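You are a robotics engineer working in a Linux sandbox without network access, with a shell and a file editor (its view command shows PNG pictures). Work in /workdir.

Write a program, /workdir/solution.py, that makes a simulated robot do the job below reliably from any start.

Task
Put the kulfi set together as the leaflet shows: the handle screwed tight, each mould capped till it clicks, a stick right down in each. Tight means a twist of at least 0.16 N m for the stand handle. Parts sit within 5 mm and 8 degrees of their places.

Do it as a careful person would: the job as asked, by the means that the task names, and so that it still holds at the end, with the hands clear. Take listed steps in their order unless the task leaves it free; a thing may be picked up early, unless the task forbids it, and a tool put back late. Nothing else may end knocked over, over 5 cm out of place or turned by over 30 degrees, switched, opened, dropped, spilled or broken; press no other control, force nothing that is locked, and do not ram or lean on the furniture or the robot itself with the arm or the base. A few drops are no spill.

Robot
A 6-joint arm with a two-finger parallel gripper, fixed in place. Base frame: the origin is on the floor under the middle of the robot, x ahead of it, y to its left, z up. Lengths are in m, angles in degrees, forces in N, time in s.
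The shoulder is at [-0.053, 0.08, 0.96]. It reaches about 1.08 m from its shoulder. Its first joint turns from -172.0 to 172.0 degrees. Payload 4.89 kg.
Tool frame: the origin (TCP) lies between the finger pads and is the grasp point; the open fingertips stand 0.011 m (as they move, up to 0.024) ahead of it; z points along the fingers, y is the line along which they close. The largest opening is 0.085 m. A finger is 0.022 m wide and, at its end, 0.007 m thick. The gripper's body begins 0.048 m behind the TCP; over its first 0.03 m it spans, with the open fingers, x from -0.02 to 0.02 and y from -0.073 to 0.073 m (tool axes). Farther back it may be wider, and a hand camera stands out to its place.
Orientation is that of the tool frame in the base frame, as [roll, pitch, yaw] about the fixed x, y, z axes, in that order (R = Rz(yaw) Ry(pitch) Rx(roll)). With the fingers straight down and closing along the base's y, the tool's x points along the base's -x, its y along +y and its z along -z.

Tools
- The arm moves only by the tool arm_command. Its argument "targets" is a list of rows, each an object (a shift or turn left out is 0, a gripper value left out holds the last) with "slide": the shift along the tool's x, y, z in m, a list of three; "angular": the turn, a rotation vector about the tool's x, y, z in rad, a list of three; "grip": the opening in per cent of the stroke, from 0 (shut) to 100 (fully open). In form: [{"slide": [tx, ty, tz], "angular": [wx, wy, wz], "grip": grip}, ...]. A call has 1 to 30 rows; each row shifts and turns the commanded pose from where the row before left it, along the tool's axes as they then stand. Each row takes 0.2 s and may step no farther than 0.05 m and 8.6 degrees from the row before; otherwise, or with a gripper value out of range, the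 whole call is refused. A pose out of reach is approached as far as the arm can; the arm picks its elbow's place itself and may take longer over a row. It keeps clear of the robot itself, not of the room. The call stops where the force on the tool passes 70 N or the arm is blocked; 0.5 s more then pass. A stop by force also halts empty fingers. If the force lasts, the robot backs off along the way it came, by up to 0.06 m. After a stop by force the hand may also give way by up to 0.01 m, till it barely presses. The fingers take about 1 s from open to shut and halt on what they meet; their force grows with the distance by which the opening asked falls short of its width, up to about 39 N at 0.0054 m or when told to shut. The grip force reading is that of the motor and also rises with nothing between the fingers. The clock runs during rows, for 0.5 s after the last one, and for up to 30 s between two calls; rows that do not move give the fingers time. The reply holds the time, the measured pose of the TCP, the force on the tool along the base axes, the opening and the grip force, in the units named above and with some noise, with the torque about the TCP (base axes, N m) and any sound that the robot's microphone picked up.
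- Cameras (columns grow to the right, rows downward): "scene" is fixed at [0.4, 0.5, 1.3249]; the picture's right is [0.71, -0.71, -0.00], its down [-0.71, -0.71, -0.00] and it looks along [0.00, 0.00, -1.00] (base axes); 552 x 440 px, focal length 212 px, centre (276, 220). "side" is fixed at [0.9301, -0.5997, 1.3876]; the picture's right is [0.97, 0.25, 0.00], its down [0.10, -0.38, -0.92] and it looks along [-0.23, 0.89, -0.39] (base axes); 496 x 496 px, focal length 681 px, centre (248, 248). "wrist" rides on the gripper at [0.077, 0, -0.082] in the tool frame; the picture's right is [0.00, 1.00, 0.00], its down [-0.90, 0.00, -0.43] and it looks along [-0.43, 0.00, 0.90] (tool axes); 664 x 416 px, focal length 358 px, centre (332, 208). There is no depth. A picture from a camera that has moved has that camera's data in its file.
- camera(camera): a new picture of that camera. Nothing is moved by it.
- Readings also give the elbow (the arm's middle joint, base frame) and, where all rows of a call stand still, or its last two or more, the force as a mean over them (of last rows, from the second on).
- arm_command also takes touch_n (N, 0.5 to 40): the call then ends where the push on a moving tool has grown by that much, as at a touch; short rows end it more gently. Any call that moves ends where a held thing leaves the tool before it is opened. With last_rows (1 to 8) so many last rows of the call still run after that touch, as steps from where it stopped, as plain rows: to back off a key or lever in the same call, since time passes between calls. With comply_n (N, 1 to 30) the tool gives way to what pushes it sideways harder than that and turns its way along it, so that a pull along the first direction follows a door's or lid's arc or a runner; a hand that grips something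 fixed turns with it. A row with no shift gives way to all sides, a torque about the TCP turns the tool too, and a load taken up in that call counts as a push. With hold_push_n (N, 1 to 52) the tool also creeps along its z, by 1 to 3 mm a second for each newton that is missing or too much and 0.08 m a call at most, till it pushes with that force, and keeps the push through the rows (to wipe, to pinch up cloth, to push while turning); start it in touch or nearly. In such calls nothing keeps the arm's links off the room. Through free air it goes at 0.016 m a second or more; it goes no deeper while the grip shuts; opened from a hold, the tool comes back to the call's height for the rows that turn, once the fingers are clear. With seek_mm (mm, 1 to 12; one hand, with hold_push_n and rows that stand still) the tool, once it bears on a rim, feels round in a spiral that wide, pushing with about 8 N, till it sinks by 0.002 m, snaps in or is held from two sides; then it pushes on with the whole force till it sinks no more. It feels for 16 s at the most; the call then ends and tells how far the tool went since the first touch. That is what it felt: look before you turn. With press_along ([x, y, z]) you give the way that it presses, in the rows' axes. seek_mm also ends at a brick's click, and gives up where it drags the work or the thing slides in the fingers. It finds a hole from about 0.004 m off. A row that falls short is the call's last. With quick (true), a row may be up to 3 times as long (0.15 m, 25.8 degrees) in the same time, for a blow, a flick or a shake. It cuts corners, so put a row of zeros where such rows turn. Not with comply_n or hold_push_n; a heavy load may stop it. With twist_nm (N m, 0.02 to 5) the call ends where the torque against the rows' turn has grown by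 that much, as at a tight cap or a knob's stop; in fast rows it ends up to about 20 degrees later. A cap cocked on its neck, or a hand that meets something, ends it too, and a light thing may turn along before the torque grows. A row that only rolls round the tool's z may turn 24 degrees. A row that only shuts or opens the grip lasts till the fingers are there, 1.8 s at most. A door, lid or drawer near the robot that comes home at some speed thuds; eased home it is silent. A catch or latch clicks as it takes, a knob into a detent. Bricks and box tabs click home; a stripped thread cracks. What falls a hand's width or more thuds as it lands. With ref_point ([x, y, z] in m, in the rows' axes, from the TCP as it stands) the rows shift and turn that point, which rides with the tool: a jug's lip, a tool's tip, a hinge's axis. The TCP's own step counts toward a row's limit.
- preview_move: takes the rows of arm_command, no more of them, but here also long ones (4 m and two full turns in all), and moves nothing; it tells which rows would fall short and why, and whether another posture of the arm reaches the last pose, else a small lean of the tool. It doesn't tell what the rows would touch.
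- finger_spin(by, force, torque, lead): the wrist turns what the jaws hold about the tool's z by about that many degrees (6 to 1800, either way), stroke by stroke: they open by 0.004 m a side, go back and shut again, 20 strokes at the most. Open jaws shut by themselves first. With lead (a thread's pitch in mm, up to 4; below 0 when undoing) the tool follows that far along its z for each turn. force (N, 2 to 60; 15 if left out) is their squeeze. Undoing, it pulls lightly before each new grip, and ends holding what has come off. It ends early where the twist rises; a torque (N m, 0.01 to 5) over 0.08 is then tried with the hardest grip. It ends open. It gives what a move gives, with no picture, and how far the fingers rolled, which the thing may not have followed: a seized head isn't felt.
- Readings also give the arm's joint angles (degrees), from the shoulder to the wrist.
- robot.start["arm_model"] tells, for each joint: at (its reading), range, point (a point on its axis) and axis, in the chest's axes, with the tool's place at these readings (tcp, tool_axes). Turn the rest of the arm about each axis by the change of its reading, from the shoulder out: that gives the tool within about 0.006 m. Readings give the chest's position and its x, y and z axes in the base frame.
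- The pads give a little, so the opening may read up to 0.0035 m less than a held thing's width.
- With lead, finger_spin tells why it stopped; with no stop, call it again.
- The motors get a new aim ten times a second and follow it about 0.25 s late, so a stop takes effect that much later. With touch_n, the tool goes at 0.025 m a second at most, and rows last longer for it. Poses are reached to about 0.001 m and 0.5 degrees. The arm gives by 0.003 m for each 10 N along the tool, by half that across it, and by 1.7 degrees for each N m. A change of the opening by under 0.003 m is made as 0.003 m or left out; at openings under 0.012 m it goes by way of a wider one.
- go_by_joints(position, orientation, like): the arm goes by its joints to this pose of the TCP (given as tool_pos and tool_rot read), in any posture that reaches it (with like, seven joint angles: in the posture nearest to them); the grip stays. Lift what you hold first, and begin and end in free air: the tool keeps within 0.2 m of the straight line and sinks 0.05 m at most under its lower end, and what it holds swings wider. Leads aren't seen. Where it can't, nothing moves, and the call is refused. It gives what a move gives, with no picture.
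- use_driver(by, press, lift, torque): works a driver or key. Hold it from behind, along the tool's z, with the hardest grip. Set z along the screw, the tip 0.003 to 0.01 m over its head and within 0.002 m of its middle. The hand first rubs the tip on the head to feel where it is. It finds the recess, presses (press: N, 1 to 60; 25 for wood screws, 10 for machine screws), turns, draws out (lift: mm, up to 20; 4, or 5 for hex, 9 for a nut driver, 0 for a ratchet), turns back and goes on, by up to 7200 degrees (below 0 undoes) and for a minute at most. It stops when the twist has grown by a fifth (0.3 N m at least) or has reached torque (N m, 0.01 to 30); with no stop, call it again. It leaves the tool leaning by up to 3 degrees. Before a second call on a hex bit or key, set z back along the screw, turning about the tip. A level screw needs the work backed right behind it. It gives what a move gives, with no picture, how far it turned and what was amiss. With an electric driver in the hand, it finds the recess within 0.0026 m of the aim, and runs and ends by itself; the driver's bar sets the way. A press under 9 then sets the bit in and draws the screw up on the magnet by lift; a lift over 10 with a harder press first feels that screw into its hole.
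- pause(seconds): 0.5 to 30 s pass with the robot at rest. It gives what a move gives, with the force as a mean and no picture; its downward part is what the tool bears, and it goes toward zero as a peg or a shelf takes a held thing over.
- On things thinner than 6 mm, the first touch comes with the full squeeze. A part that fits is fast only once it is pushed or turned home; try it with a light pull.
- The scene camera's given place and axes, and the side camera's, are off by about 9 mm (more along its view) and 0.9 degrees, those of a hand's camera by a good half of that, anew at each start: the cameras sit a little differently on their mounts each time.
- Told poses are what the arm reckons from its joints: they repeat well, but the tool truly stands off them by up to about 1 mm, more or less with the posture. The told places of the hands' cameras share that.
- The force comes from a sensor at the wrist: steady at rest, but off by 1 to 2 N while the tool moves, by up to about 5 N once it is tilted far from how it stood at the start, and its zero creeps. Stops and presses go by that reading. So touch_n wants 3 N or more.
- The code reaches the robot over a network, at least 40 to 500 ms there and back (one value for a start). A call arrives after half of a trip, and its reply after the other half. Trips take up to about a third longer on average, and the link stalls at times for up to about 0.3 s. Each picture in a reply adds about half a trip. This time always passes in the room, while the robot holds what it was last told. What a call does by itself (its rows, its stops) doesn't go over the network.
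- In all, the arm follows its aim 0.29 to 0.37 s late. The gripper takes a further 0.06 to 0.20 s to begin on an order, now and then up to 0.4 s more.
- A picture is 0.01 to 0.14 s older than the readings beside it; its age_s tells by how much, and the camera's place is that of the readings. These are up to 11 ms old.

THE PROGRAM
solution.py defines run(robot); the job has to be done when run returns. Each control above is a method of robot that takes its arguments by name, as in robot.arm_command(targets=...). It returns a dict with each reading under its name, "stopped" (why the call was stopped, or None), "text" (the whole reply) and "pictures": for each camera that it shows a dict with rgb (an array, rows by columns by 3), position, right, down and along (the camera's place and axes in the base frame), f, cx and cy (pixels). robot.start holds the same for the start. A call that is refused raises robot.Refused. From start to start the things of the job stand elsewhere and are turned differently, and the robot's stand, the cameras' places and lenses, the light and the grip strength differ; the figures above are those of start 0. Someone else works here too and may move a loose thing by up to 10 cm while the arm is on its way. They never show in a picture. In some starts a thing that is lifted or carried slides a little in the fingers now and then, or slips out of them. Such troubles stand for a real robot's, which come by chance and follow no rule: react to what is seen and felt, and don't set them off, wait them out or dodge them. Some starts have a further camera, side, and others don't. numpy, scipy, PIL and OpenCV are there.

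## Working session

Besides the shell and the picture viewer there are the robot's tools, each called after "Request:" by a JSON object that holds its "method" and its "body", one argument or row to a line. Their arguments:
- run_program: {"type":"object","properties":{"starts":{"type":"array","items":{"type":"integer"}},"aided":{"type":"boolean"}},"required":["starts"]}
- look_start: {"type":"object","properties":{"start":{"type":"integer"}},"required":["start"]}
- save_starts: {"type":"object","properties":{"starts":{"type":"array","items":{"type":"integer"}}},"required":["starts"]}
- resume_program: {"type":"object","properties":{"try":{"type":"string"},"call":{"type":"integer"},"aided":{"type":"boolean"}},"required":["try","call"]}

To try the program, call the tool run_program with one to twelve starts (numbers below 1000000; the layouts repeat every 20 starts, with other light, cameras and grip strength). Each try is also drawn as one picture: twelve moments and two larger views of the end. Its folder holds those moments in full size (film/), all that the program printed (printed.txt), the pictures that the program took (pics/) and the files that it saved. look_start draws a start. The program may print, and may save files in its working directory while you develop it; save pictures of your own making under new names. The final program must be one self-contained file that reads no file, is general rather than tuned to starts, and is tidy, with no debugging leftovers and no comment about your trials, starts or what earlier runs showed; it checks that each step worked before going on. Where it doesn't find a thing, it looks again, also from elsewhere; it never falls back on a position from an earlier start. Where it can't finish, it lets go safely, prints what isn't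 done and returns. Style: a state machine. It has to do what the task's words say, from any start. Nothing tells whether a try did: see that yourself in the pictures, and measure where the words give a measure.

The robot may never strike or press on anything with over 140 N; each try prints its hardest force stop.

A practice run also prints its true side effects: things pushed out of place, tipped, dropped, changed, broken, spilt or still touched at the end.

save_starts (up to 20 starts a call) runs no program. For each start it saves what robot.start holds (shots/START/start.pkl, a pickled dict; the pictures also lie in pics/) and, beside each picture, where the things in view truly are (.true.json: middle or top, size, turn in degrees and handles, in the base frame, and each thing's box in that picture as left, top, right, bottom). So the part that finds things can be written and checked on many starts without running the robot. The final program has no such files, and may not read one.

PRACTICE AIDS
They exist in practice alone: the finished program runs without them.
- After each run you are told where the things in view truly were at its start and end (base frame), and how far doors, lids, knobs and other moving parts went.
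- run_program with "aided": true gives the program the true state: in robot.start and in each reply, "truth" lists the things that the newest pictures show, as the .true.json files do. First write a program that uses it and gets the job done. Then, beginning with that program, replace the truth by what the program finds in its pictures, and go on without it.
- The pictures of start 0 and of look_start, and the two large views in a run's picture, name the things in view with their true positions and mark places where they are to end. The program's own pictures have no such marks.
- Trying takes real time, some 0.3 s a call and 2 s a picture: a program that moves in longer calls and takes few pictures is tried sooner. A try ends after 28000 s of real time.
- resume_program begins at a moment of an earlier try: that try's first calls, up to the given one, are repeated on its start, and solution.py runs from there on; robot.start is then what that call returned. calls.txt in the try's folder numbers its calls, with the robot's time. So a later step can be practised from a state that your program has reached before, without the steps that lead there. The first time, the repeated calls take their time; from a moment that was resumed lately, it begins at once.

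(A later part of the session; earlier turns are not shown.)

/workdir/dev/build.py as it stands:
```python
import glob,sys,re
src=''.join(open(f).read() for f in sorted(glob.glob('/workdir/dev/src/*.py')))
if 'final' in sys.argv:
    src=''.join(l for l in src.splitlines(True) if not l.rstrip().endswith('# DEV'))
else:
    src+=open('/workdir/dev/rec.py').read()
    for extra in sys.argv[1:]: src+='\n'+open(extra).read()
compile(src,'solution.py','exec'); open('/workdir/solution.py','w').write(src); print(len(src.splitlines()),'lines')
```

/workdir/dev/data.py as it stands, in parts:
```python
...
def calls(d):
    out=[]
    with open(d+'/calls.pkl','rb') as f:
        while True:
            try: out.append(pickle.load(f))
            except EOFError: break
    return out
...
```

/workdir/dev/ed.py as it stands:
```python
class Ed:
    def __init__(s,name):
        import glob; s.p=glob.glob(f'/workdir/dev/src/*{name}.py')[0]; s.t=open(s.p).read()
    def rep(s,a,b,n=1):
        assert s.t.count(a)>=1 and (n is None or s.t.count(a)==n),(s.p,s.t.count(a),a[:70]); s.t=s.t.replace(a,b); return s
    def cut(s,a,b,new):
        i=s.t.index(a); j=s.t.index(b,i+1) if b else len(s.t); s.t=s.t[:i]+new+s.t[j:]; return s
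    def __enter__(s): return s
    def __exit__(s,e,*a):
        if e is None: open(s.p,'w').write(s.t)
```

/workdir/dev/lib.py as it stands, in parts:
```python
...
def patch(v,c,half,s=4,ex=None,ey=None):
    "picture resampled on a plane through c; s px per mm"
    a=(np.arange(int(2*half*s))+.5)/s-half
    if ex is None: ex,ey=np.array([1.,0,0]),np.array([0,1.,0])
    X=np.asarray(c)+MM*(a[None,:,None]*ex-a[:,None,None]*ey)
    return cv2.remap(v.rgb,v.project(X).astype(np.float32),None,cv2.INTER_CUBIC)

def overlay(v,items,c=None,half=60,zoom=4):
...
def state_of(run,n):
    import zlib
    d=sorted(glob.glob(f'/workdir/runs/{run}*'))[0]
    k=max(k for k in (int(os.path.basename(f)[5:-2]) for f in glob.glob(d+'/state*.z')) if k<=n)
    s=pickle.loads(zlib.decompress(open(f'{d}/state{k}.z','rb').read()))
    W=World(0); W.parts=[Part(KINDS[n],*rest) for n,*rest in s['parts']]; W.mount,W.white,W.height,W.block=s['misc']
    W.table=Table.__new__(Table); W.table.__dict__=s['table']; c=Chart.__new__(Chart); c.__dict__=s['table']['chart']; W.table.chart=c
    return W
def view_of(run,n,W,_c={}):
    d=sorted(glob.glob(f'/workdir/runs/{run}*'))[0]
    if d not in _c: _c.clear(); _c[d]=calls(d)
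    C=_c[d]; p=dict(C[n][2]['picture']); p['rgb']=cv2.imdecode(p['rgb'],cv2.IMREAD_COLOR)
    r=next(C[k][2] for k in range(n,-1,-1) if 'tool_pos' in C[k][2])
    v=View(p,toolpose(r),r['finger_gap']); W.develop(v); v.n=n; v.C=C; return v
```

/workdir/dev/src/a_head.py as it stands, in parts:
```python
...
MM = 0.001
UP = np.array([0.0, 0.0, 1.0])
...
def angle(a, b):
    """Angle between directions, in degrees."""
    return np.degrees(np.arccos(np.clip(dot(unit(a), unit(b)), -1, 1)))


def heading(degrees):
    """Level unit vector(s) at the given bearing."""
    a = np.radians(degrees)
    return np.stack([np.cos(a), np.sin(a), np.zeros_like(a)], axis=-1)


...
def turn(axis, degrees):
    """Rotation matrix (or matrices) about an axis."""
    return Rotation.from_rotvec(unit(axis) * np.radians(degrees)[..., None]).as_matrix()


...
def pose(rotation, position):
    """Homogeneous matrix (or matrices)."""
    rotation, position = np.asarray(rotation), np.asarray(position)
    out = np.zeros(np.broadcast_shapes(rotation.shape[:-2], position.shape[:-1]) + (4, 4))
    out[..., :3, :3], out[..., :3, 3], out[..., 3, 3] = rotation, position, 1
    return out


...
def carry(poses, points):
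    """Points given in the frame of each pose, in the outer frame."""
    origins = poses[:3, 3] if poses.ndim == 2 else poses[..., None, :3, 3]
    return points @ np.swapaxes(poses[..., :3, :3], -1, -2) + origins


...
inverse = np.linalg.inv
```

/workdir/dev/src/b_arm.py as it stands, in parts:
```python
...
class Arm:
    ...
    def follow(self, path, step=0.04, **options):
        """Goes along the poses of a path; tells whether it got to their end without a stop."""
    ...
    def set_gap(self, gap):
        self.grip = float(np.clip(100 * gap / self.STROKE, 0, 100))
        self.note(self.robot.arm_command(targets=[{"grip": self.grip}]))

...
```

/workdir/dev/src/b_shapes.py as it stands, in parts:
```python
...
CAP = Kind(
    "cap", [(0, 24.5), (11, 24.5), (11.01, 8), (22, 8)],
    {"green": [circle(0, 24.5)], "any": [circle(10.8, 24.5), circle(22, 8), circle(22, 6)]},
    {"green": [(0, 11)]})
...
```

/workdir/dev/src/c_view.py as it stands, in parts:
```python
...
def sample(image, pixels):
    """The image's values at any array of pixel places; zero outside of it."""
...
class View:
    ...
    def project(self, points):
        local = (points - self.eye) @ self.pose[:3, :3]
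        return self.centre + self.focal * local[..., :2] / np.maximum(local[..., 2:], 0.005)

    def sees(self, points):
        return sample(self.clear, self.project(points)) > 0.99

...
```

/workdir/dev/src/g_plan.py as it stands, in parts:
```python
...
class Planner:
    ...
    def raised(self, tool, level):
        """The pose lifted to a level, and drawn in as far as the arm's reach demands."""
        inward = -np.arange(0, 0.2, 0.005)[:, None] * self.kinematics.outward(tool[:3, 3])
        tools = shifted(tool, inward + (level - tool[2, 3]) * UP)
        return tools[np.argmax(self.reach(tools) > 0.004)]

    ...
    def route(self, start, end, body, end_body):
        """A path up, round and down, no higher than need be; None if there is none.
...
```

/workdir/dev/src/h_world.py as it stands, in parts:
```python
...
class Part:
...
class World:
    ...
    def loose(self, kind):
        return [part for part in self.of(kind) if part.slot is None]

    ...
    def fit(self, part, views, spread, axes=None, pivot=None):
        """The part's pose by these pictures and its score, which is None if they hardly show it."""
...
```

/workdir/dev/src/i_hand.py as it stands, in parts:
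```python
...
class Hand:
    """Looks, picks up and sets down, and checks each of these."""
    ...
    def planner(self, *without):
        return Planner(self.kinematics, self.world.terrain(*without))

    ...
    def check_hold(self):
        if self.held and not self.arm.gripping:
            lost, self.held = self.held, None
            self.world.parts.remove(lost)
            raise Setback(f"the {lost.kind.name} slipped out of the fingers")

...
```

View /workdir/v/s.png

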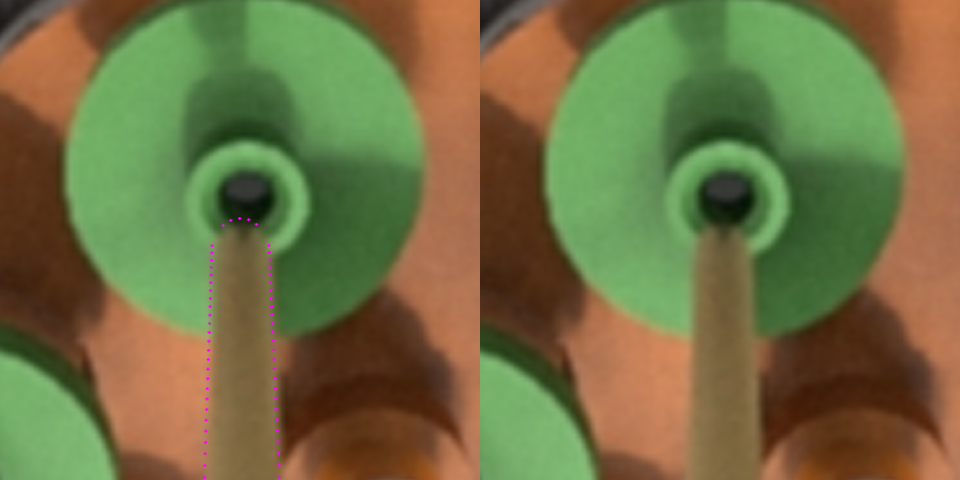

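```bash
cd /workdir/dev; export OMP_NUM_THREADS=1 OPENBLAS_NUM_THREADS=1
python build.py; grep -h -B3 "held thing left" /workdir/runs/01[5-8]*/log.txt | grep -v "^   #" | cut -c1-150 | head -50; cat x1.py | head -30
```

```text
2000 lines
492 camera 
493 arm_command 1  [0.2078, 0.7977, 0.798] j6 13.3 F [-0.2, -0.2, 2.7] Mz 0.0 g 0.0053 27.0 t 846.9  
494 arm_command 3  [0.2078, 0.7974, 0.8157] j6 13.3 F [-0.6, -0.3, -1.3] Mz 0.0 g 0.0 24.6 t 847.9 stopped in row 3: the held thing left the tool; the
--
512 camera 
513 arm_command 1  [0.2083, 0.7966, 0.7981] j6 12.7 F [-0.5, -1.1, 2.6] Mz -0.01 g 0.0053 28.0 t 877.1  
514 arm_command 3  [0.2076, 0.7972, 0.8159] j6 12.8 F [-0.9, -0.3, -1.6] Mz 0.01 g 0.0 23.8 t 878.1 stopped in row 3: the held thing left the tool; th
--
532 camera 
533 arm_command 1  [0.2099, 0.7986, 0.7972] j6 -166.7 F [0.0, -0.2, 1.4] Mz 0.0 g 0.0061 28.0 t 912.0  
534 arm_command 3  [0.2098, 0.7984, 0.8163] j6 -166.7 F [-0.6, -0.2, -1.7] Mz -0.02 g 0.0 24.0 t 913.0 stopped in row 3: the held thing left the tool;
--
554 camera 
555 arm_command 1  [0.2104, 0.7992, 0.7976] j6 -167.1 F [-0.5, 0.4, 0.9] Mz 0.02 g 0.0061 28.3 t 946.8  
556 arm_command 3  [0.2104, 0.7992, 0.8163] j6 -167.1 F [-0.3, -0.6, -0.7] Mz -0.03 g 0.0 24.3 t 947.7 stopped in row 3: the held thing left the tool;
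--
573 camera 
574 arm_command 1  [0.2131, 0.7988, 0.7971] j6 8.3 F [-0.3, -0.9, 0.2] Mz -0.04 g 0.0065 28.6 t 977.1  
575 arm_command 3  [0.2135, 0.799, 0.8165] j6 8.3 F [-0.8, 0.0, -1.6] Mz 0.0 g 0.0 24.8 t 978.1 stopped in row 3: the held thing left the tool; the co
--
336 arm_command 1  [0.615, 0.6069, 0.8065] j6 2.0 F [-0.7, 0.9, 0.6] Mz 0.02 g 0.016 44.2 t 768.6  
337 arm_command 3  [0.6152, 0.607, 0.827] j6 2.0 F [-0.5, 1.3, -1.0] Mz 0.01 g 0.016 43.7 t 770.0  
338 arm_command 5  [0.6151, 0.607, 0.9307] j6 2.0 F [-1.6, 1.2, -1.0] Mz 0.03 g 0.0 31.7 t 771.5 stopped in row 3: the held thing left the tool; the c
--
431 arm_command 1  [0.6034, 0.5017, 0.8058] j6 2.1 F [0.6, 0.7, 0.5] Mz 0.0 g 0.0156 43.9 t 911.6  
432 arm_command 3  [0.6036, 0.5018, 0.8255] j6 2.1 F [-0.4, -0.2, 0.4] Mz -0.03 g 0.0156 43.3 t 913.1  
433 arm_command 4  [0.6034, 0.5017, 0.9392] j6 2.1 F [0.1, 1.3, -0.8] Mz -0.03 g 0.0156 44.0 t 914.8  
434 arm_command 7  [0.5201, 0.6531, 0.9397] j6 -10.0 F [-0.3, 0.1, -1.0] Mz -0.02 g 0.0 35.9 t 916.5 stopped in row 5: the held thing left the tool; t
--
57 camera 
58 arm_command 1  [0.0484, 0.9428, 0.8075] j6 -14.6 F [0.7, 0.6, 0.6] Mz 0.06 g 0.0327 29.1 t 117.9  
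59 arm_command 3  [0.0485, 0.9428, 0.8273] j6 -14.6 F [0.2, 0.6, -0.4] Mz 0.0 g 0.0 1.7 t 119.3 stopped in row 3: the held thing left the tool; the co
--
57 arm_command 1  [0.1229, 0.887, 0.808] j6 -44.7 F [-0.4, 0.4, 0.1] Mz 0.0 g 0.0292 38.7 t 124.3  
58 arm_command 3  [0.1227, 0.8869, 0.8282] j6 -44.7 F [-0.4, 0.4, -1.5] Mz -0.02 g 0.0292 38.5 t 126.1  
59 arm_command 3  [0.1228, 0.8869, 0.9073] j6 -44.7 F [-0.4, 0.2, -0.9] Mz -0.03 g 0.0 10.6 t 128.1 stopped in row 3: the held thing left the tool; th
--
244 camera 
245 arm_command 1  [0.6594, 0.5043, 0.8057] j6 0.2 F [-0.7, 0.7, 0.5] Mz -0.02 g 0.0156 38.9 t 639.7  
246 arm_command 3  [0.6592, 0.5045, 0.8257] j6 0.2 F [-0.4, 0.2, -0.2] Mz -0.02 g 0.0 28.4 t 641.7 stopped in row 3: the held thing left the tool; the
--
359 arm_command 1  [0.2672, 0.7238, 0.8969] j6 3.8 F [-0.6, 0.6, 0.0] Mz -0.01 g 0.0068 38.6 t 864.1  
360 arm_command 4  [0.2669, 0.7234, 0.9317] j6 3.8 F [-0.6, 0.3, -0.3] Mz -0.02 g 0.0068 37.7 t 866.1  
361 arm_command 4  [0.2666, 0.7237, 1.0244] j6 3.9 F [-1.0, 0.8, -0.4] Mz -0.01 g 0.0 31.4 t 868.0 stopped in row 4: the held thing left the tool; the
--
52 arm_command 1  [0.1576, 0.9015, 0.8083] j6 -9.2 F [0.8, -0.5, 0.6] Mz 0.04 g 0.0316 38.0 t 91.2  
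53 arm_command 3  [0.1569, 0.9019, 0.8286] j6 -9.2 F [0.7, -0.3, -1.3] Mz 0.01 g 0.0316 37.3 t 92.6  
54 arm_command 4  [0.1576, 0.9019, 0.9388] j6 -9.2 F [0.4, -0.3, -0.6] Mz 0.01 g 0.0 6.5 t 94.4 stopped in row 4: the held thing left the tool; the co
--
52 arm_command 1  [0.2682, 0.8497, 0.8076] j6 13.3 F [-0.1, -0.5, 1.4] Mz 0.02 g 0.0291 35.0 t 81.1  
def run(robot):
    arm=Arm(robot); arm.grip=100*0.016/0.085
    def st(tag):
        T=[t for t in arm.reply.get('truth',[]) if 'stick' in t['name'] and t['centre'][2]<0.82]
        print(tag,np.round(arm.pose[:3,3],4),arm.force,arm.gap,arm.reply['grasp_force'],[(t['centre'],t.get('tilt')) for t in T],(arm.stopped or '')[:30])
    home=arm.aim
    for extra,gap in ((0,0.016),(-0.001,0.016),(0.001,0.016),(0,0.013)):
        arm.set_gap(gap); arm.move(home,0.01)
        arm.move(shifted(home,-0.012*UP),0.001,touch_n=3); st('touch')
        arm.move(shifted(arm.aim,extra*UP),0.005); st('set')
        arm.set_gap(0); st('shut')
        low=arm.aim
        arm.move(shifted(low,0.012*UP),0.003); st('up')
        arm.move(low,0.003); arm.set_gap(gap)
```

```bash
cd /workdir/dev; export OMP_NUM_THREADS=1 OPENBLAS_NUM_THREADS=1
python - <<'E'
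from ed import Ed
with Ed('find') as e:
    e.rep('(3, 3, 3, 10, 5, 10), 0.45, False)','(3, 3, 3, 10, 5, 10), 0.53, False)')
    e.rep('(3, 3, 3, 0, 5, 10), 0.45)','(3, 3, 3, 0, 5, 10), 0.5)')
E
cat > x2.py <<'E'
# dev experiment: let parts fall on the way, to see the recovery
import os as _os
_k=int(_os.getcwd().split('start')[-1].split('_')[0]); _rng=np.random.default_rng(_k); _left=collections.Counter(
    [dict(cap=6,stick=3),dict(cap=3,mould=3,stick=2),dict(plate=1,handle=2,cap=4,stick=2)][_k%3])
_offer=Hand.offer
def offer(self,end,seat,support=None):
    part=self.held
    if support and _left[part.kind.name]>0 and _rng.random()<0.6:
        _left[part.kind.name]-=1
        tool=end@inverse(part.in_hand); legs=self.route(self.planner().raised(tool,tool[2,3]+seat.depth+seat.hover),None)
        self.follow(legs[0]); f=_rng.uniform(0,0.85)
        if len(legs)>1: self.follow(legs[1][:max(2,int(f*len(legs[1])))])
        LOG('DROP',part.kind.name,round(f,2))
        self.arm.set_gap(self.arm.gap+0.012); self.robot.pause(seconds=1); self.arm.set_gap(0); self.check_hold()
    return _offer(self,end,seat,support)
Hand.offer=offer
E
python build.py x2.py
```

```text
2017 lines
```

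Request:
{"method": "run_program", "body": {
  "starts": [186,194,199,183,191],
  "aided": true
}}

```text
start 186: the program ran to its end; ended at 1262 s after 674 calls; force stops 0; side effects: none; picture: runs/019_start186/film.png
truly, at the start (base frame, m): kulfi stand middle [0.475, 0.659, 0.796], turned -31.0 degrees; mould plate middle [0.121, 0.926, 0.787], turned -158.0 degrees; kulfi mould middle [0.639, 0.349, 0.805], turned 173.0 degrees; bamboo stick middle [0.213, 0.767, 0.83], turned -45.0 degrees; kulfi mould middle [0.713, 0.38, 0.805], turned -46.0 degrees; bamboo stick middle [0.241, 0.795, 0.83], turned -45.0 degrees; kulfi mould middle [0.74, 0.477, 0.805], turned 172.0 degrees; bamboo stick middle [0.269, 0.823, 0.83], turned -45.0 degrees; kulfi mould middle [0.678, 0.262, 0.805], turned -6.0 degrees; bamboo stick middle [0.24, 0.74, 0.83], turned -45.0 degrees; kulfi mould middle [0.816, 0.329, 0.777], turned 73.0 degrees; bamboo stick middle [0.268, 0.768, 0.83], turned -45.0 degrees; kulfi mould middle [0.78, 0.411, 0.805], turned -45.0 degrees; bamboo stick middle [0.296, 0.797, 0.83], turned -45.0 degrees; stand handle middle [0.345, 0.838, 0.781], turned 80.0 degrees; mould cap middle [0.521, 0.466, 0.779], turned -45.0 degrees
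truly, at the end (base frame, m): kulfi stand middle [0.475, 0.659, 0.796], turned -31.0 degrees; mould plate middle [0.475, 0.659, 0.811], turned 148.0 degrees; kulfi mould middle [0.475, 0.724, 0.805], turned 105.0 degrees; bamboo stick middle [0.212, 0.767, 0.83], turned -45.0 degrees; kulfi mould middle [0.418, 0.692, 0.805], turned -59.0 degrees; bamboo stick middle [0.241, 0.795, 0.83], turned -45.0 degrees; kulfi mould middle [0.532, 0.691, 0.804], turned -176.0 degrees; bamboo stick middle [0.269, 0.824, 0.83], turned -45.0 degrees; kulfi mould middle [0.418, 0.628, 0.804], turned 9.0 degrees; bamboo stick middle [0.239, 0.74, 0.83], turned -45.0 degrees; kulfi mould middle [0.471, 0.593, 0.804], turned -97.0 degrees; bamboo stick middle [0.268, 0.768, 0.83], turned -45.0 degrees; kulfi mould middle [0.53, 0.626, 0.804], turned 15.0 degrees; bamboo stick middle [0.296, 0.797, 0.83], turned -45.0 degrees; stand handle middle [0.475, 0.659, 0.87], turned -141.0 degrees; mould cap middle [0.475, 0.724, 0.845], turned -27.0 degrees
cap: the cap slipped out of the fingers
cap: the cap is not where it was
cap: the cap slipped out of the fingers
cap: the cap slipped out of the fingers
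cap: the cap is not where it was
cap: the cap is not where it was
cap: the fingers did not close on the cap as they should
cap: the fingers did not close on the cap as they should
cap: the fingers did not close on the cap as they should
cap: the fingers did not close on the cap as they should
cap: the fingers did not close on the cap as they should
cap: the fingers did not close on the cap as they should
cap: the fingers did not close on the cap as they should
cap: the fingers did not close on the cap as they should
cap: no free path was found
Not done: cap, stick

start 194: the program ran to its end; ended at 1004 s after 438 calls; force stops 0; side effects: none; picture: runs/019_start194/film.png
truly, at the start (base frame, m): kulfi stand middle [0.412, 0.625, 0.796], turned 64.0 degrees; mould plate middle [0.157, 0.905, 0.787], turned -114.0 degrees; kulfi mould middle [0.604, 0.338, 0.805], turned -44.0 degrees; bamboo stick middle [0.198, 0.706, 0.83], turned -48.0 degrees; kulfi mould middle [0.654, 0.39, 0.805], turned -44.0 degrees; bamboo stick middle [0.227, 0.733, 0.83], turned -48.0 degrees; kulfi mould middle [0.703, 0.442, 0.805], turned -44.0 degrees; bamboo stick middle [0.257, 0.759, 0.83], turned -48.0 degrees; kulfi mould middle [0.635, 0.284, 0.805], turned 62.0 degrees; bamboo stick middle [0.223, 0.678, 0.83], turned -48.0 degrees; kulfi mould middle [0.707, 0.339, 0.805], turned -44.0 degrees; bamboo stick middle [0.253, 0.704, 0.83], turned -48.0 degrees; kulfi mould middle [0.757, 0.391, 0.805], turned -44.0 degrees; bamboo stick middle [0.283, 0.731, 0.83], turned -48.0 degrees; stand handle middle [0.295, 0.815, 0.781], turned 60.0 degrees; mould cap middle [0.472, 0.453, 0.779], turned 101.0 degrees
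truly, at the end (base frame, m): kulfi stand middle [0.412, 0.625, 0.796], turned 64.0 degrees; mould plate middle [0.412, 0.624, 0.811], turned -175.0 degrees; kulfi mould middle [0.375, 0.679, 0.804], turned -33.0 degrees; bamboo stick middle [0.198, 0.706, 0.83], turned -48.0 degrees; kulfi mould middle [0.44, 0.683, 0.804], turned -30.0 degrees; bamboo stick middle [0.227, 0.733, 0.83], turned -48.0 degrees; kulfi mould middle [0.477, 0.628, 0.804], turned 93.0 degrees; bamboo stick middle [0.257, 0.759, 0.83], turned -48.0 degrees; kulfi mould middle [0.449, 0.57, 0.804], turned 129.0 degrees; bamboo stick middle [0.223, 0.678, 0.83], turned -48.0 degrees; kulfi mould middle [0.347, 0.619, 0.804], turned -15.0 degrees; bamboo stick middle [0.253, 0.704, 0.83], turned -48.0 degrees; kulfi mould middle [0.384, 0.565, 0.804], turned -27.0 degrees; bamboo stick middle [0.283, 0.731, 0.83], turned -48.0 degrees; stand handle middle [0.412, 0.625, 0.87], turned -117.0 degrees; mould cap middle [0.809, 0.116, 0.773], turned -100.0 degrees
cap: the cap slipped out of the fingers
cap: the cap slipped out of the fingers
cap: the fingers met something on the way to the cap
cap: the fingers met something on the way to the cap
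cap: the cap slipped out of the fingers
cap: the cap is not where it was
cap: the cap is not where it was
cap: the cap is not where it was
Not done: cap, stick

start 199: the program ran to its end; ended at 889 s after 363 calls; force stops 0; side effects: none; picture: runs/019_start199/film.png
truly, at the start (base frame, m): kulfi stand middle [0.451, 0.592, 0.796], turned 41.0 degrees; mould plate middle [0.165, 0.876, 0.781], turned 47.0 degrees; kulfi mould middle [0.616, 0.259, 0.805], turned -57.0 degrees; bamboo stick middle [0.249, 0.649, 0.83], turned -43.0 degrees; kulfi mould middle [0.677, 0.338, 0.805], turned -52.0 degrees; bamboo stick middle [0.277, 0.678, 0.83], turned -43.0 degrees; kulfi mould middle [0.734, 0.382, 0.805], turned -52.0 degrees; bamboo stick middle [0.304, 0.707, 0.83], turned -43.0 degrees; kulfi mould middle [0.673, 0.206, 0.805], turned -59.0 degrees; bamboo stick middle [0.277, 0.622, 0.83], turned -43.0 degrees; kulfi mould middle [0.723, 0.258, 0.805], turned -140.0 degrees; bamboo stick middle [0.304, 0.651, 0.83], turned -43.0 degrees; kulfi mould middle [0.797, 0.322, 0.805], turned 80.0 degrees; bamboo stick middle [0.332, 0.681, 0.83], turned -43.0 degrees; stand handle middle [0.344, 0.801, 0.778], turned 169.0 degrees; mould cap middle [0.483, 0.403, 0.777], turned -146.0 degrees
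truly, at the end (base frame, m): kulfi stand middle [0.451, 0.592, 0.796], turned 41.0 degrees; mould plate middle [0.451, 0.592, 0.811], turned -19.0 degrees; kulfi mould middle [0.541, 0.544, 0.777], turned 147.0 degrees; bamboo stick middle [0.249, 0.649, 0.83], turned -43.0 degrees; kulfi mould middle [0.502, 0.636, 0.804], turned 12.0 degrees; bamboo stick middle [0.277, 0.678, 0.83], turned -43.0 degrees; kulfi mould middle [0.439, 0.657, 0.804], turned -112.0 degrees; bamboo stick middle [0.304, 0.707, 0.83], turned -43.0 degrees; kulfi mould middle [0.464, 0.528, 0.804], turned -8.0 degrees; bamboo stick middle [0.277, 0.622, 0.83], turned -43.0 degrees; kulfi mould middle [0.513, 0.571, 0.804], turned 146.0 degrees; bamboo stick middle [0.304, 0.651, 0.83], turned -43.0 degrees; kulfi mould middle [0.388, 0.614, 0.804], turned 92.0 degrees; bamboo stick middle [0.332, 0.681, 0.83], turned -43.0 degrees; stand handle middle [0.451, 0.592, 0.87], turned -59.0 degrees; mould cap middle [0.483, 0.403, 0.777], turned -146.0 degrees
mould: the mould slipped out of the fingers
mould: the mould slipped out of the fingers
mould: the mould slipped out of the fingers
mould: no grip on the mould was found
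mould: no grip on the mould was found
mould: no grip on the mould was found
mould: no grip on the mould was found
mould: no grip on the mould was found
mould: no grip on the mould was found
Not done: mould, cap, stick

start 183: the program ran to its end; ended at 1049 s after 516 calls; force stops 0; side effects: none; picture: runs/019_start183/film.png
truly, at the start (base frame, m): kulfi stand middle [0.416, 0.702, 0.796], turned -163.0 degrees; mould plate middle [0.049, 0.947, 0.783], turned 25.0 degrees; kulfi mould middle [0.644, 0.408, 0.805], turned -102.0 degrees; bamboo stick middle [0.17, 0.781, 0.83], turned -48.0 degrees; kulfi mould middle [0.666, 0.472, 0.805], turned -41.0 degrees; bamboo stick middle [0.199, 0.808, 0.83], turned -48.0 degrees; kulfi mould middle [0.715, 0.54, 0.805], turned 2.0 degrees; bamboo stick middle [0.229, 0.834, 0.83], turned -48.0 degrees; kulfi mould middle [0.676, 0.326, 0.805], turned 9.0 degrees; bamboo stick middle [0.195, 0.753, 0.83], turned -48.0 degrees; kulfi mould middle [0.776, 0.363, 0.776], turned 57.0 degrees; bamboo stick middle [0.225, 0.779, 0.83], turned -48.0 degrees; kulfi mould middle [0.769, 0.478, 0.805], turned -41.0 degrees; bamboo stick middle [0.254, 0.806, 0.83], turned -48.0 degrees; stand handle middle [0.315, 0.904, 0.778], turned -49.0 degrees; mould cap middle [0.507, 0.515, 0.779], turned -41.0 degrees
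truly, at the end (base frame, m): kulfi stand middle [0.417, 0.702, 0.796], turned -163.0 degrees; mould plate middle [0.417, 0.702, 0.811], turned -42.0 degrees; kulfi mould middle [0.369, 0.745, 0.804], turned -115.0 degrees; bamboo stick middle [0.17, 0.781, 0.83], turned -48.0 degrees; kulfi mould middle [0.431, 0.766, 0.804], turned -33.0 degrees; bamboo stick middle [0.199, 0.808, 0.83], turned -48.0 degrees; kulfi mould middle [0.479, 0.724, 0.805], turned 131.0 degrees; bamboo stick middle [0.229, 0.834, 0.83], turned -48.0 degrees; kulfi mould middle [0.354, 0.682, 0.804], turned 66.0 degrees; bamboo stick middle [0.195, 0.753, 0.83], turned -48.0 degrees; kulfi mould middle [0.402, 0.639, 0.804], turned -177.0 degrees; bamboo stick middle [0.225, 0.779, 0.83], turned -48.0 degrees; kulfi mould middle [0.465, 0.658, 0.804], turned -53.0 degrees; bamboo stick middle [0.254, 0.806, 0.83], turned -48.0 degrees; stand handle middle [0.417, 0.702, 0.87], turned -39.0 degrees; mould cap middle [0.369, 0.745, 0.845], turned 19.0 degrees
cap: the cap slipped out of the fingers
cap: the cap slipped out of the fingers
cap: the cap slipped out of the fingers
cap: the fingers did not close on the cap as they should
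cap: the fingers did not close on the cap as they should
cap: the fingers did not close on the cap as they should
cap: the cap slipped out of the fingers
cap: the cap is not where it was
Not done: cap, stick

start 191: the program ran to its end; ended at 1010 s after 504 calls; force stops 0; side effects: none; picture: runs/019_start191/film.png
truly, at the start (base frame, m): kulfi stand middle [0.52, 0.577, 0.796], turned 60.0 degrees; mould plate middle [0.228, 0.815, 0.787], turned -50.0 degrees; kulfi mould middle [0.669, 0.251, 0.805], turned -44.0 degrees; bamboo stick middle [0.234, 0.646, 0.83], turned -44.0 degrees; kulfi mould middle [0.728, 0.31, 0.805], turned 153.0 degrees; bamboo stick middle [0.261, 0.674, 0.83], turned -44.0 degrees; kulfi mould middle [0.768, 0.355, 0.805], turned -44.0 degrees; bamboo stick middle [0.289, 0.703, 0.83], turned -44.0 degrees; kulfi mould middle [0.722, 0.2, 0.805], turned -44.0 degrees; bamboo stick middle [0.261, 0.619, 0.83], turned -44.0 degrees; kulfi mould middle [0.772, 0.252, 0.805], turned -44.0 degrees; bamboo stick middle [0.289, 0.648, 0.83], turned -44.0 degrees; kulfi mould middle [0.895, 0.271, 0.776], turned 40.0 degrees; bamboo stick middle [0.316, 0.677, 0.83], turned -44.0 degrees; stand handle middle [0.343, 0.719, 0.781], turned -32.0 degrees; mould cap middle [0.562, 0.353, 0.779], turned -44.0 degrees
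truly, at the end (base frame, m): kulfi stand middle [0.52, 0.576, 0.796], turned 60.0 degrees; mould plate middle [0.52, 0.576, 0.811], turned -60.0 degrees; kulfi mould middle [0.587, 0.576, 0.804], turned 5.0 degrees; bamboo stick middle [0.234, 0.646, 0.83], turned -44.0 degrees; kulfi mould middle [0.488, 0.633, 0.804], turned 135.0 degrees; bamboo stick middle [0.261, 0.674, 0.83], turned -44.0 degrees; kulfi mould middle [0.552, 0.633, 0.804], turned -50.0 degrees; bamboo stick middle [0.289, 0.703, 0.83], turned -44.0 degrees; kulfi mould middle [0.488, 0.519, 0.804], turned 12.0 degrees; bamboo stick middle [0.261, 0.619, 0.83], turned -44.0 degrees; kulfi mould middle [0.455, 0.576, 0.804], turned -7.0 degrees; bamboo stick middle [0.289, 0.648, 0.83], turned -44.0 degrees; kulfi mould middle [0.554, 0.52, 0.804], turned 87.0 degrees; bamboo stick middle [0.316, 0.677, 0.83], turned -44.0 degrees; stand handle middle [0.52, 0.576, 0.87], turned -120.0 degrees; mould cap middle [0.654, 0.428, 0.779], turned 111.0 degrees
cap: the cap slipped out of the fingers
cap: the cap slipped out of the fingers
cap: the cap slipped out of the fingers
cap: the cap slipped out of the fingers
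cap: the fingers did not close on the cap as they should
cap: no free path was found
cap: the fingers did not close on the cap as they should
cap: no free path was found
Not done: cap, stick
```

```bash
cd /workdir/dev; export OMP_NUM_THREADS=1 OPENBLAS_NUM_THREADS=1
for s in 186 194; do python brief.py 019_start$s | awk '/DROP/{f=1} f||/==/' | sed 's/<SETBACK the /</; s/ as they should//; s/ out of the fingers//' | cut -c1-200; done
```

```text
== 019_start186
201 CAP c0.8 s1 w16 p0 t4>0 ca66 ca59 <DROP cap 0.54> !!212:  [0.5581, 0.5999, 0.9388] j6 -7.4 F [-0.2, -0.2, -0.5] Mz 0.02 g 0.0281 0.1 t 490.1  thud <cap slipped>
214 RECOVER ca18/5 ca18/4 ca27/4 ca15/2 ca15/4 ca16/6 [cap 1:10@177]
222 CAP ca73 c17.3 sN w49 p130 t52>40 ca70 ca72 H64/2mm/3dg L-0.0
242 CAP ca12/8 <cap is not where it was>
248 RECOVER [cap 1:9]
255 CAP c0.9 s1 w16 p5 t2>5 ca67 ca58 H56 mo65 L1.2 snap17 ca58
274 CAP c0.8 s2 w16 p0 t1>0 ca65 ca61 H58 mo71 L1.8 snap16 ca55
293 CAP c0.8 s0 w16 p0 t2>0 ca67 ca64 H53 mo68 L0.6 snap20 ca57
311 CAP c0.8 s3 w16 p0 t3>0 ca67 ca62 H44 mo74 L0.9 snap18 ca56
330 CAP c0.8 s5 w16 p0 t2>0 ca68 ca57 <DROP cap 0.43> !!341:1  [0.5313, 0.4686, 0.9384] j6 -3.9 F [0.5, -0.3, -0.7] Mz 0.02 g 0.0277 0.0 t 689.4  thud <cap slipped>
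343 RECOVER ca23/4 ca23/6 [cap 1:14]
351 CAP c0.9 s5 w16 p5 t3>5 ca68 ca59 <DROP cap 0.75> !!362:  [0.4927, 0.5591, 0.9389] j6 -11.1 F [0.0, -0.6, -0.6] Mz 0.01 g 0.0271 0.1 t 722.4  thud <cap slipped>
364 RECOVER ca17/4 ca17/4 [cap 1:10@178]
372 CAP ca72 c16.5 sN w49 p145 t37>55 ca67 ca64 H63 L1.0
392 CAP ca16/8 <cap is not where it was>
397 RECOVER ca20/5 ca19/4 [cap 1:3@176]
403 CAP ca69 c16.6 sN w49 p135 t45>45 ca71 ca78 H53 L-0.4
422 CAP ca17/8 <cap is not where it was>
428 RECOVER ca19/5 ca18/4 [cap 1:5]
434 CAP c1.0 s5 w16 p5 t9>5 ca53 ca46 <fingers did not close on the cap>
443 RECOVER ca17/5 ca20/3 [cap 1:4@176]
451 CAP ca63 c16.5 sN w49 p130 t48>40 ca70 ca69 H53 L-0.4
470 CAP ca59/3 c6.5 s5 w16 p25 t65>25 ca56/2 ca50 H56 mo67 L3.7 snap18 ca53
496 CAP c0.8 s4 w16 p0 t2>0 ca59 ca47 <fingers did not close on the cap>
504 RECOVER [cap 1:8]
513 CAP c0.9 s4 w16 p5 t1>5 ca58 ca47 <fingers did not close on the cap>
521 RECOVER [cap 1:7]
528 CAP c1.0 s4 w16 p5 t9>5 ca56 ca48 <fingers did not close on the cap>
536 RECOVER [cap 1:7]
545 CAP c1.4 s4 w16 p10 t13>10 ca57 ca51 <fingers did not close on the cap>
553 RECOVER [cap 1:8]
562 CAP c1.4 s4 w16 p10 t6>10 ca51 ca44 <fingers did not close on the cap>
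570 RECOVER [cap 1:9]
577 CAP c0.8 s4 w16 p0 t4>0 ca59 ca44 <fingers did not close on the cap>
585 RECOVER [cap 1:7]
593 CAP c0.9 s4 w16 p5 t1>5 ca56 ca45 <fingers did not close on the cap>
601 RECOVER [cap 1:7]
608 CAP c8.0 s4 w49 p40 t38>40 ca56 ca53 H46 ? L9.0 L7.3 H46 ? L8.2 L8.0 H45 ? L8.3 L7.9 H45 ? L7.5 L7.0 H44 ? L8.0 L8.0 H46 ? L8.1 L7.9 H45 ? L7.9 L7.7 H46 ? <home> <SETBACK no free path was found> H
== 019_start194
196 CAP c0.8 s2 w16 p0 t1>0 ca73 ca63 <DROP cap 0.41> !!207:  [0.4981, 0.5766, 0.939] j6 -1.2 F [-1.3, -1.2, -0.3] Mz -0.01 g 0.0268 0.1 t 515.5  thud <cap slipped>
209 RECOVER ca14/4 ca19/5 ca21/4 ca24/6 ca16/4 ca17/5 [cap 1:]
217 CAP c0.9 s2 w16 p5 t4>5 ca71 ca64 <DROP cap 0.81> <cap slipped>
230 RECOVER ca17/4 ca17/5 ca20/5 ca19/4 ca16/5 ca17/4 [cap 2:8@179]
239 CAP ca74 c0.9 s2 w16 p5 t7>5 ca51 R9 <fingers met something on the way to the cap>
249 RECOVER ca18/5 ca17/3 ca25/4 ca21/4 ca18/5 [cap 2:5]
257 CAP ca73 c1.3 s2 w16 p10 t8>10 ca55 R7 <fingers met something on the way to the cap>
267 RECOVER ca18/5 ca16/3 ca24/4 ca23/6 ca18/5 [cap 2:19,2]
276 CAP ca74 ca67 c5.5 s2 w16 p20 t19>20 ca73 ca59 <DROP cap 0.26> !!296: [0.5674, 0.586, 0.9417] j6 -22.6 F [-1.0, -0.5, -0.1] Mz -0.01 g 0.0272 0.1 t 696.7  thud <cap slipped>
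298 RECOVER ca6/3 ca17/5 ca22/4 ca15/2 ca20/6 ca19/6 [cap 2:9@162,8@178]
306 CAP ca72 ca58 c16.8 sN w49 p155 t33>65 ca26 <cap is not where it was>
322 RECOVER ca15/4 ca18/4 ca15/6 ca25/4 ca19/5 [cap 1:7@177]
329 CAP ca72 ca72 c15.9 sN w49 p150 t31>60 ca78 ca61 H68 L-0.1
353 CAP ca72 ca72/3 c15.9 sN w49 p145 t37>55 ca68 ca52 H57 L-0.1
380 CAP ca73 ca14/9 <cap is not where it was>
392 RECOVER ca16 [cap 2:13@178]
398 CAP ca73 ca76 c15.6 sN w49 p130 t48>40 ca75 ca71 H69 L0.1
424 CAP ca73 ca11/5 <cap is not where it was>
```

```bash
cd /workdir/dev; export OMP_NUM_THREADS=1 OPENBLAS_NUM_THREADS=1
for s in 199 183 191; do python brief.py 019_start$s | awk '/DROP/{f=1} f||/==/' | sed 's/<SETBACK the /</; s/ as they should//; s/ out of the fingers//; s/!![0-9]*:.*thud/thud/; s/ ca[12][0-9]\/[0-9]//g; s/ mo[12][0-9]\/[0-9]//g' | cut -c1-170; done; python brief.py 019_start194 | tail -5 | cut -c1-200
cat > t34.py <<'E'
from lib import *
# last pictures of the set in each run
ims=[]
for s,ns in eval(sys.argv[1]):
    d=f'/workdir/runs/019_start{s}'; C=calls(d)
    for n in ns:
        while C[n][0]!='camera': n-=1
        im=cv2.imdecode(C[n][2]['picture']['rgb'],cv2.IMREAD_COLOR); im=cv2.resize(im,None,fx=.75,fy=.75,interpolation=cv2.INTER_AREA); cv2.putText(im,f'{s}:{n}',(5,18),0,.6,(255,255,0),2); ims.append(im)
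while len(ims)%3: ims.append(ims[0]*0)
cv2.imwrite('/workdir/v/s.png',np.vstack([np.hstack(ims[i:i+3]) for i in range(0,len(ims),3)])[...,::-1])
E
python t34.py '[(186,[502,510]),(194,[215,237,436]),(199,[360]),(183,[514]),(191,[502,440])]'
```

```text
== 019_start199
138 MOULD c0.9 s1 w42 p5 t5>5 mo71 mo69 <DROP mould 0.11> <mould slipped>
151 RECOVER [mould 1:24]
160 MOULD c0.9 s1 w42 p10 t10>10 mo74 mo70 <DROP mould 0.85> <mould slipped>
173 RECOVER ca61/10 mo18 [mould 1:13@84]
180 MOULD mo45 c8.2 s5 w42 p75 t15>75 mo49 mo49 <DROP mould 0.06> thud <mould slipped>
198 RECOVER mo31/2 [mould 1:]
206 MOULD c1.0 s1 w42 p10 t10>10 mo67 mo59 H70 pl60 L-0.0 mo62
222 MOULD c0.8 s4 w42 p5 t5>5 mo72 mo64 H68 pl63 L-0.1 mo70
238 MOULD c0.8 s0 w42 p5 t5>5 mo64 mo66 H64 pl55 L0.2 mo64
254 SURVEY mo19 [mould 1:6@84]
301 MOULD mo49 <SETBACK no grip on the mould was found>
307 RECOVER [mould 1:7@84]
313 MOULD mo51 <SETBACK no grip on the mould was found>
317 RECOVER mo17 [mould 1:7@84]
324 MOULD mo48 <SETBACK no grip on the mould was found>
329 RECOVER [mould 1:8@84]
336 MOULD mo48 <SETBACK no grip on the mould was found>
340 RECOVER [mould 1:5@84]
346 MOULD mo51 <SETBACK no grip on the mould was found>
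350 RECOVER [mould 1:6@84]
357 MOULD mo49 <SETBACK no grip on the mould was found>
== 019_start183
274 CAP c0.8 s0 w16 p0 t4>0 ca65 ca57 <DROP cap 0.66> thud <cap slipped>
287 RECOVER [cap 1:14]
295 CAP ca63 c1.4 s0 w16 p5 t13>5 ca68 ca50 H68/7mm/19dg mo70/2 L6.1 L1.1 snap31 ca72
321 CAP c0.8 s4 w16 p0 t2>0 ca67 ca64 H60 mo66 L0.6 snap25 ca54
341 CAP c0.8 s5 w16 p0 t1>0 ca67 ca57 <DROP cap 0.3> thud <cap slipped>
353 RECOVER ca17 [cap 1:17]
360 CAP c0.9 s5 w16 p5 t3>5 ca67 ca54 <DROP cap 0.78> <cap slipped>
373 RECOVER [cap 1:9]
381 CAP c0.9 s5 w16 p5 t4>5 ca56 ca46 <fingers did not close on the cap>
390 RECOVER [cap 1:9]
398 CAP c1.4 s5 w16 p10 t15>10 ca55 ca53 <fingers did not close on the cap>
406 RECOVER [cap 1:8]
414 CAP c1.4 s5 w16 p10 t6>10 ca51 ca41 <fingers did not close on the cap>
422 RECOVER [cap 1:9]
430 CAP c6.2 s5 w49 p40 t36>40 ca58 ca50 <DROP cap 0.8> thud <cap slipped>
443 RECOVER [cap 1:21,14]
452 CAP <cap is not where it was>
457 RECOVER [cap 1:]
465 SURVEY [cap 1:6]
== 019_start191
200 CAP c0.8 s1 w16 p0 t1>0 ca76 ca68 <DROP cap 0.34> thud <cap slipped>
213 RECOVER [cap 1:22]
222 CAP c1.3 s1 w16 p5 t5>5 ca72 ca57 <DROP cap 0.58> <cap slipped>
235 RECOVER [cap 1:]
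244 CAP c0.9 s1 w16 p5 t5>5 ca74 ca69 <DROP cap 0.65> thud <cap slipped>
257 RECOVER [cap 2:14@150]
266 CAP ca75 c1.3 s1 w16 p10 t10>10 ca75 ca67 <DROP cap 0.48> <cap slipped>
285 RECOVER [cap 2:20]
293 CAP ca75 c1.3 s1 w16 p10 t10>10 ca67 ca50 <fingers did not close on the cap>
308 RECOVER ca36/4 [cap 2:13]
316 CAP ca76 c6.5 s1 w49 p40 t39>40 ca55 ca51 H48 ? L8.5 L8.5 H48 ? L8.7 L8.4 H49 ? L8.8 L8.5 H48 ? L8.8 L8.6 H47 ? L8.8 L8.6 H49 ? L8.8 L8.6 H49 ? L9.0 L8.6 H48 ? L8.4 L
390 RECOVER H53 L0.8 [cap 1:]
406 CAP ca80 c0.8 s1 w16 p0 t2>0 ca61 ca48 <fingers did not close on the cap>
420 RECOVER ca25 ca30/4 ca40/5 [cap 2:13]
427 CAP ca79 c6.7 s1 w49 p40 t42>40 ca65 ca49 H33 mo83 L7.3 L7.2 H40 mo83 L7.5 L7.1 H36 mo85 L7.5 L7.5 H36 mo85 L7.4 L7.4 H39 mo84 L7.5 L7.4 H36 mo84 L7.5 L7.6 H36 mo85 L
353 CAP ca72 ca72/3 c15.9 sN w49 p145 t37>55 ca68 ca52 H57 L-0.1
380 CAP ca73 ca14/9 <SETBACK the cap is not where it was>
392 RECOVER ca16 [cap 2:13@178]
398 CAP ca73 ca76 c15.6 sN w49 p130 t48>40 ca75 ca71 H69 L0.1
424 CAP ca73 ca11/5 <SETBACK the cap is not where it was>
```

View /workdir/v/s.png

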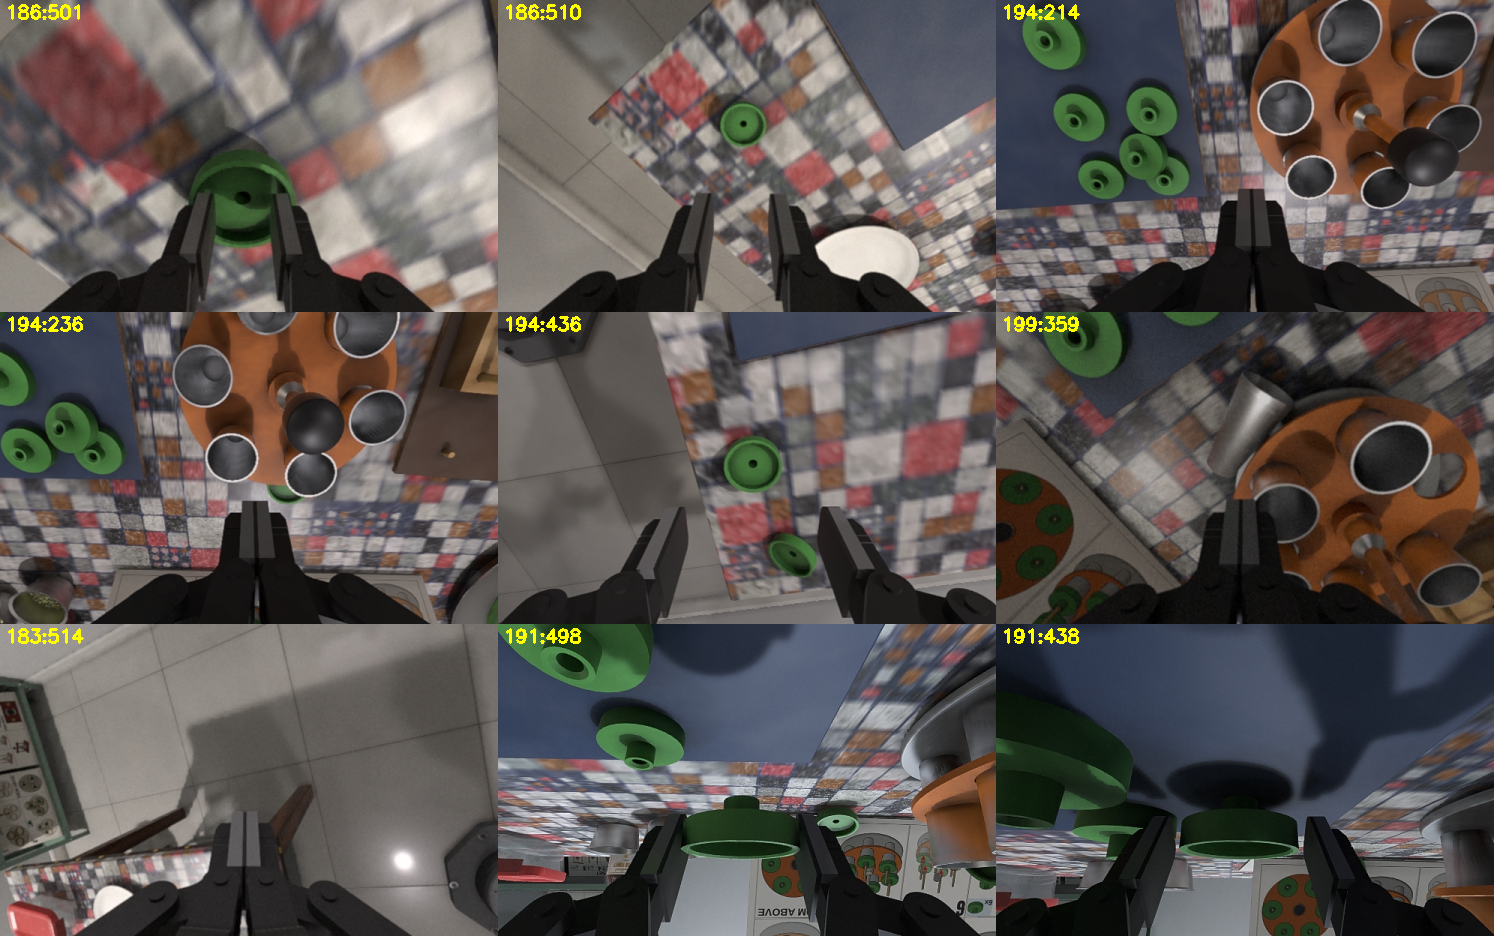

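```bash
cd /workdir/dev; export OMP_NUM_THREADS=1 OPENBLAS_NUM_THREADS=1
cat > t35.py <<'E'
from lib import *
FL=pose(turn([1,0,0],np.array(180.)),[0,0,.011])
ims=[]
def cams(run,a,b,W): 
    C=calls(glob.glob(f'/workdir/runs/{run}')[0]); return [view_of(run,n,W) for n in range(a,b) if C[n][0]=='camera']
W=state_of('019_start186',513); p=W.loose(CAP)[0]; V=cams('019_start186',504,521,W)
q=Part(CAP,p.pose@FL); W.parts.remove(p)
q.pose,s=W.fit(q,V,(2,2,3,5,5,0)); print(s,q.middle,angle(q.pose[:3,2],UP),W.height)
for v in V[-3:]: ims.append(overlay(v,[(CAP,q.pose)],q.middle,32,7))
v=V[-2]; ims.append(cv2.resize(patch(v,q.pose[:3,3],32,7),(448,448)))
cv2.imwrite('/workdir/v/s.png',np.hstack(ims)[...,::-1])
for r in np.arange(20,25.5,.5):
    P=carry(q.pose,MM*r*heading(np.arange(0,360,5.))); print(r,[round(float(sample(v.colour,v.project(P[v.sees(P)]))[:,1].mean()),3) for v in V[-3:]])
E
python t35.py
```

```text
0.6313122702387871 [0.82  0.217 0.771] 179.5228335349386 0.7596795771009532
20.0 [0.691, 0.561, 0.288]
20.5 [0.736, 0.611, 0.342]
21.0 [0.789, 0.728, 0.4]
21.5 [0.846, 0.843, 0.485]
22.0 [0.91, 0.946, 0.61]
22.5 [0.978, 1.053, 0.735]
23.0 [1.028, 1.114, 0.787]
23.5 [1.04, 1.124, 0.79]
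24.0 [1.009, 1.086, 0.763]
24.5 [0.944, 0.953, 0.688]
25.0 [0.869, 0.775, 0.613]
```

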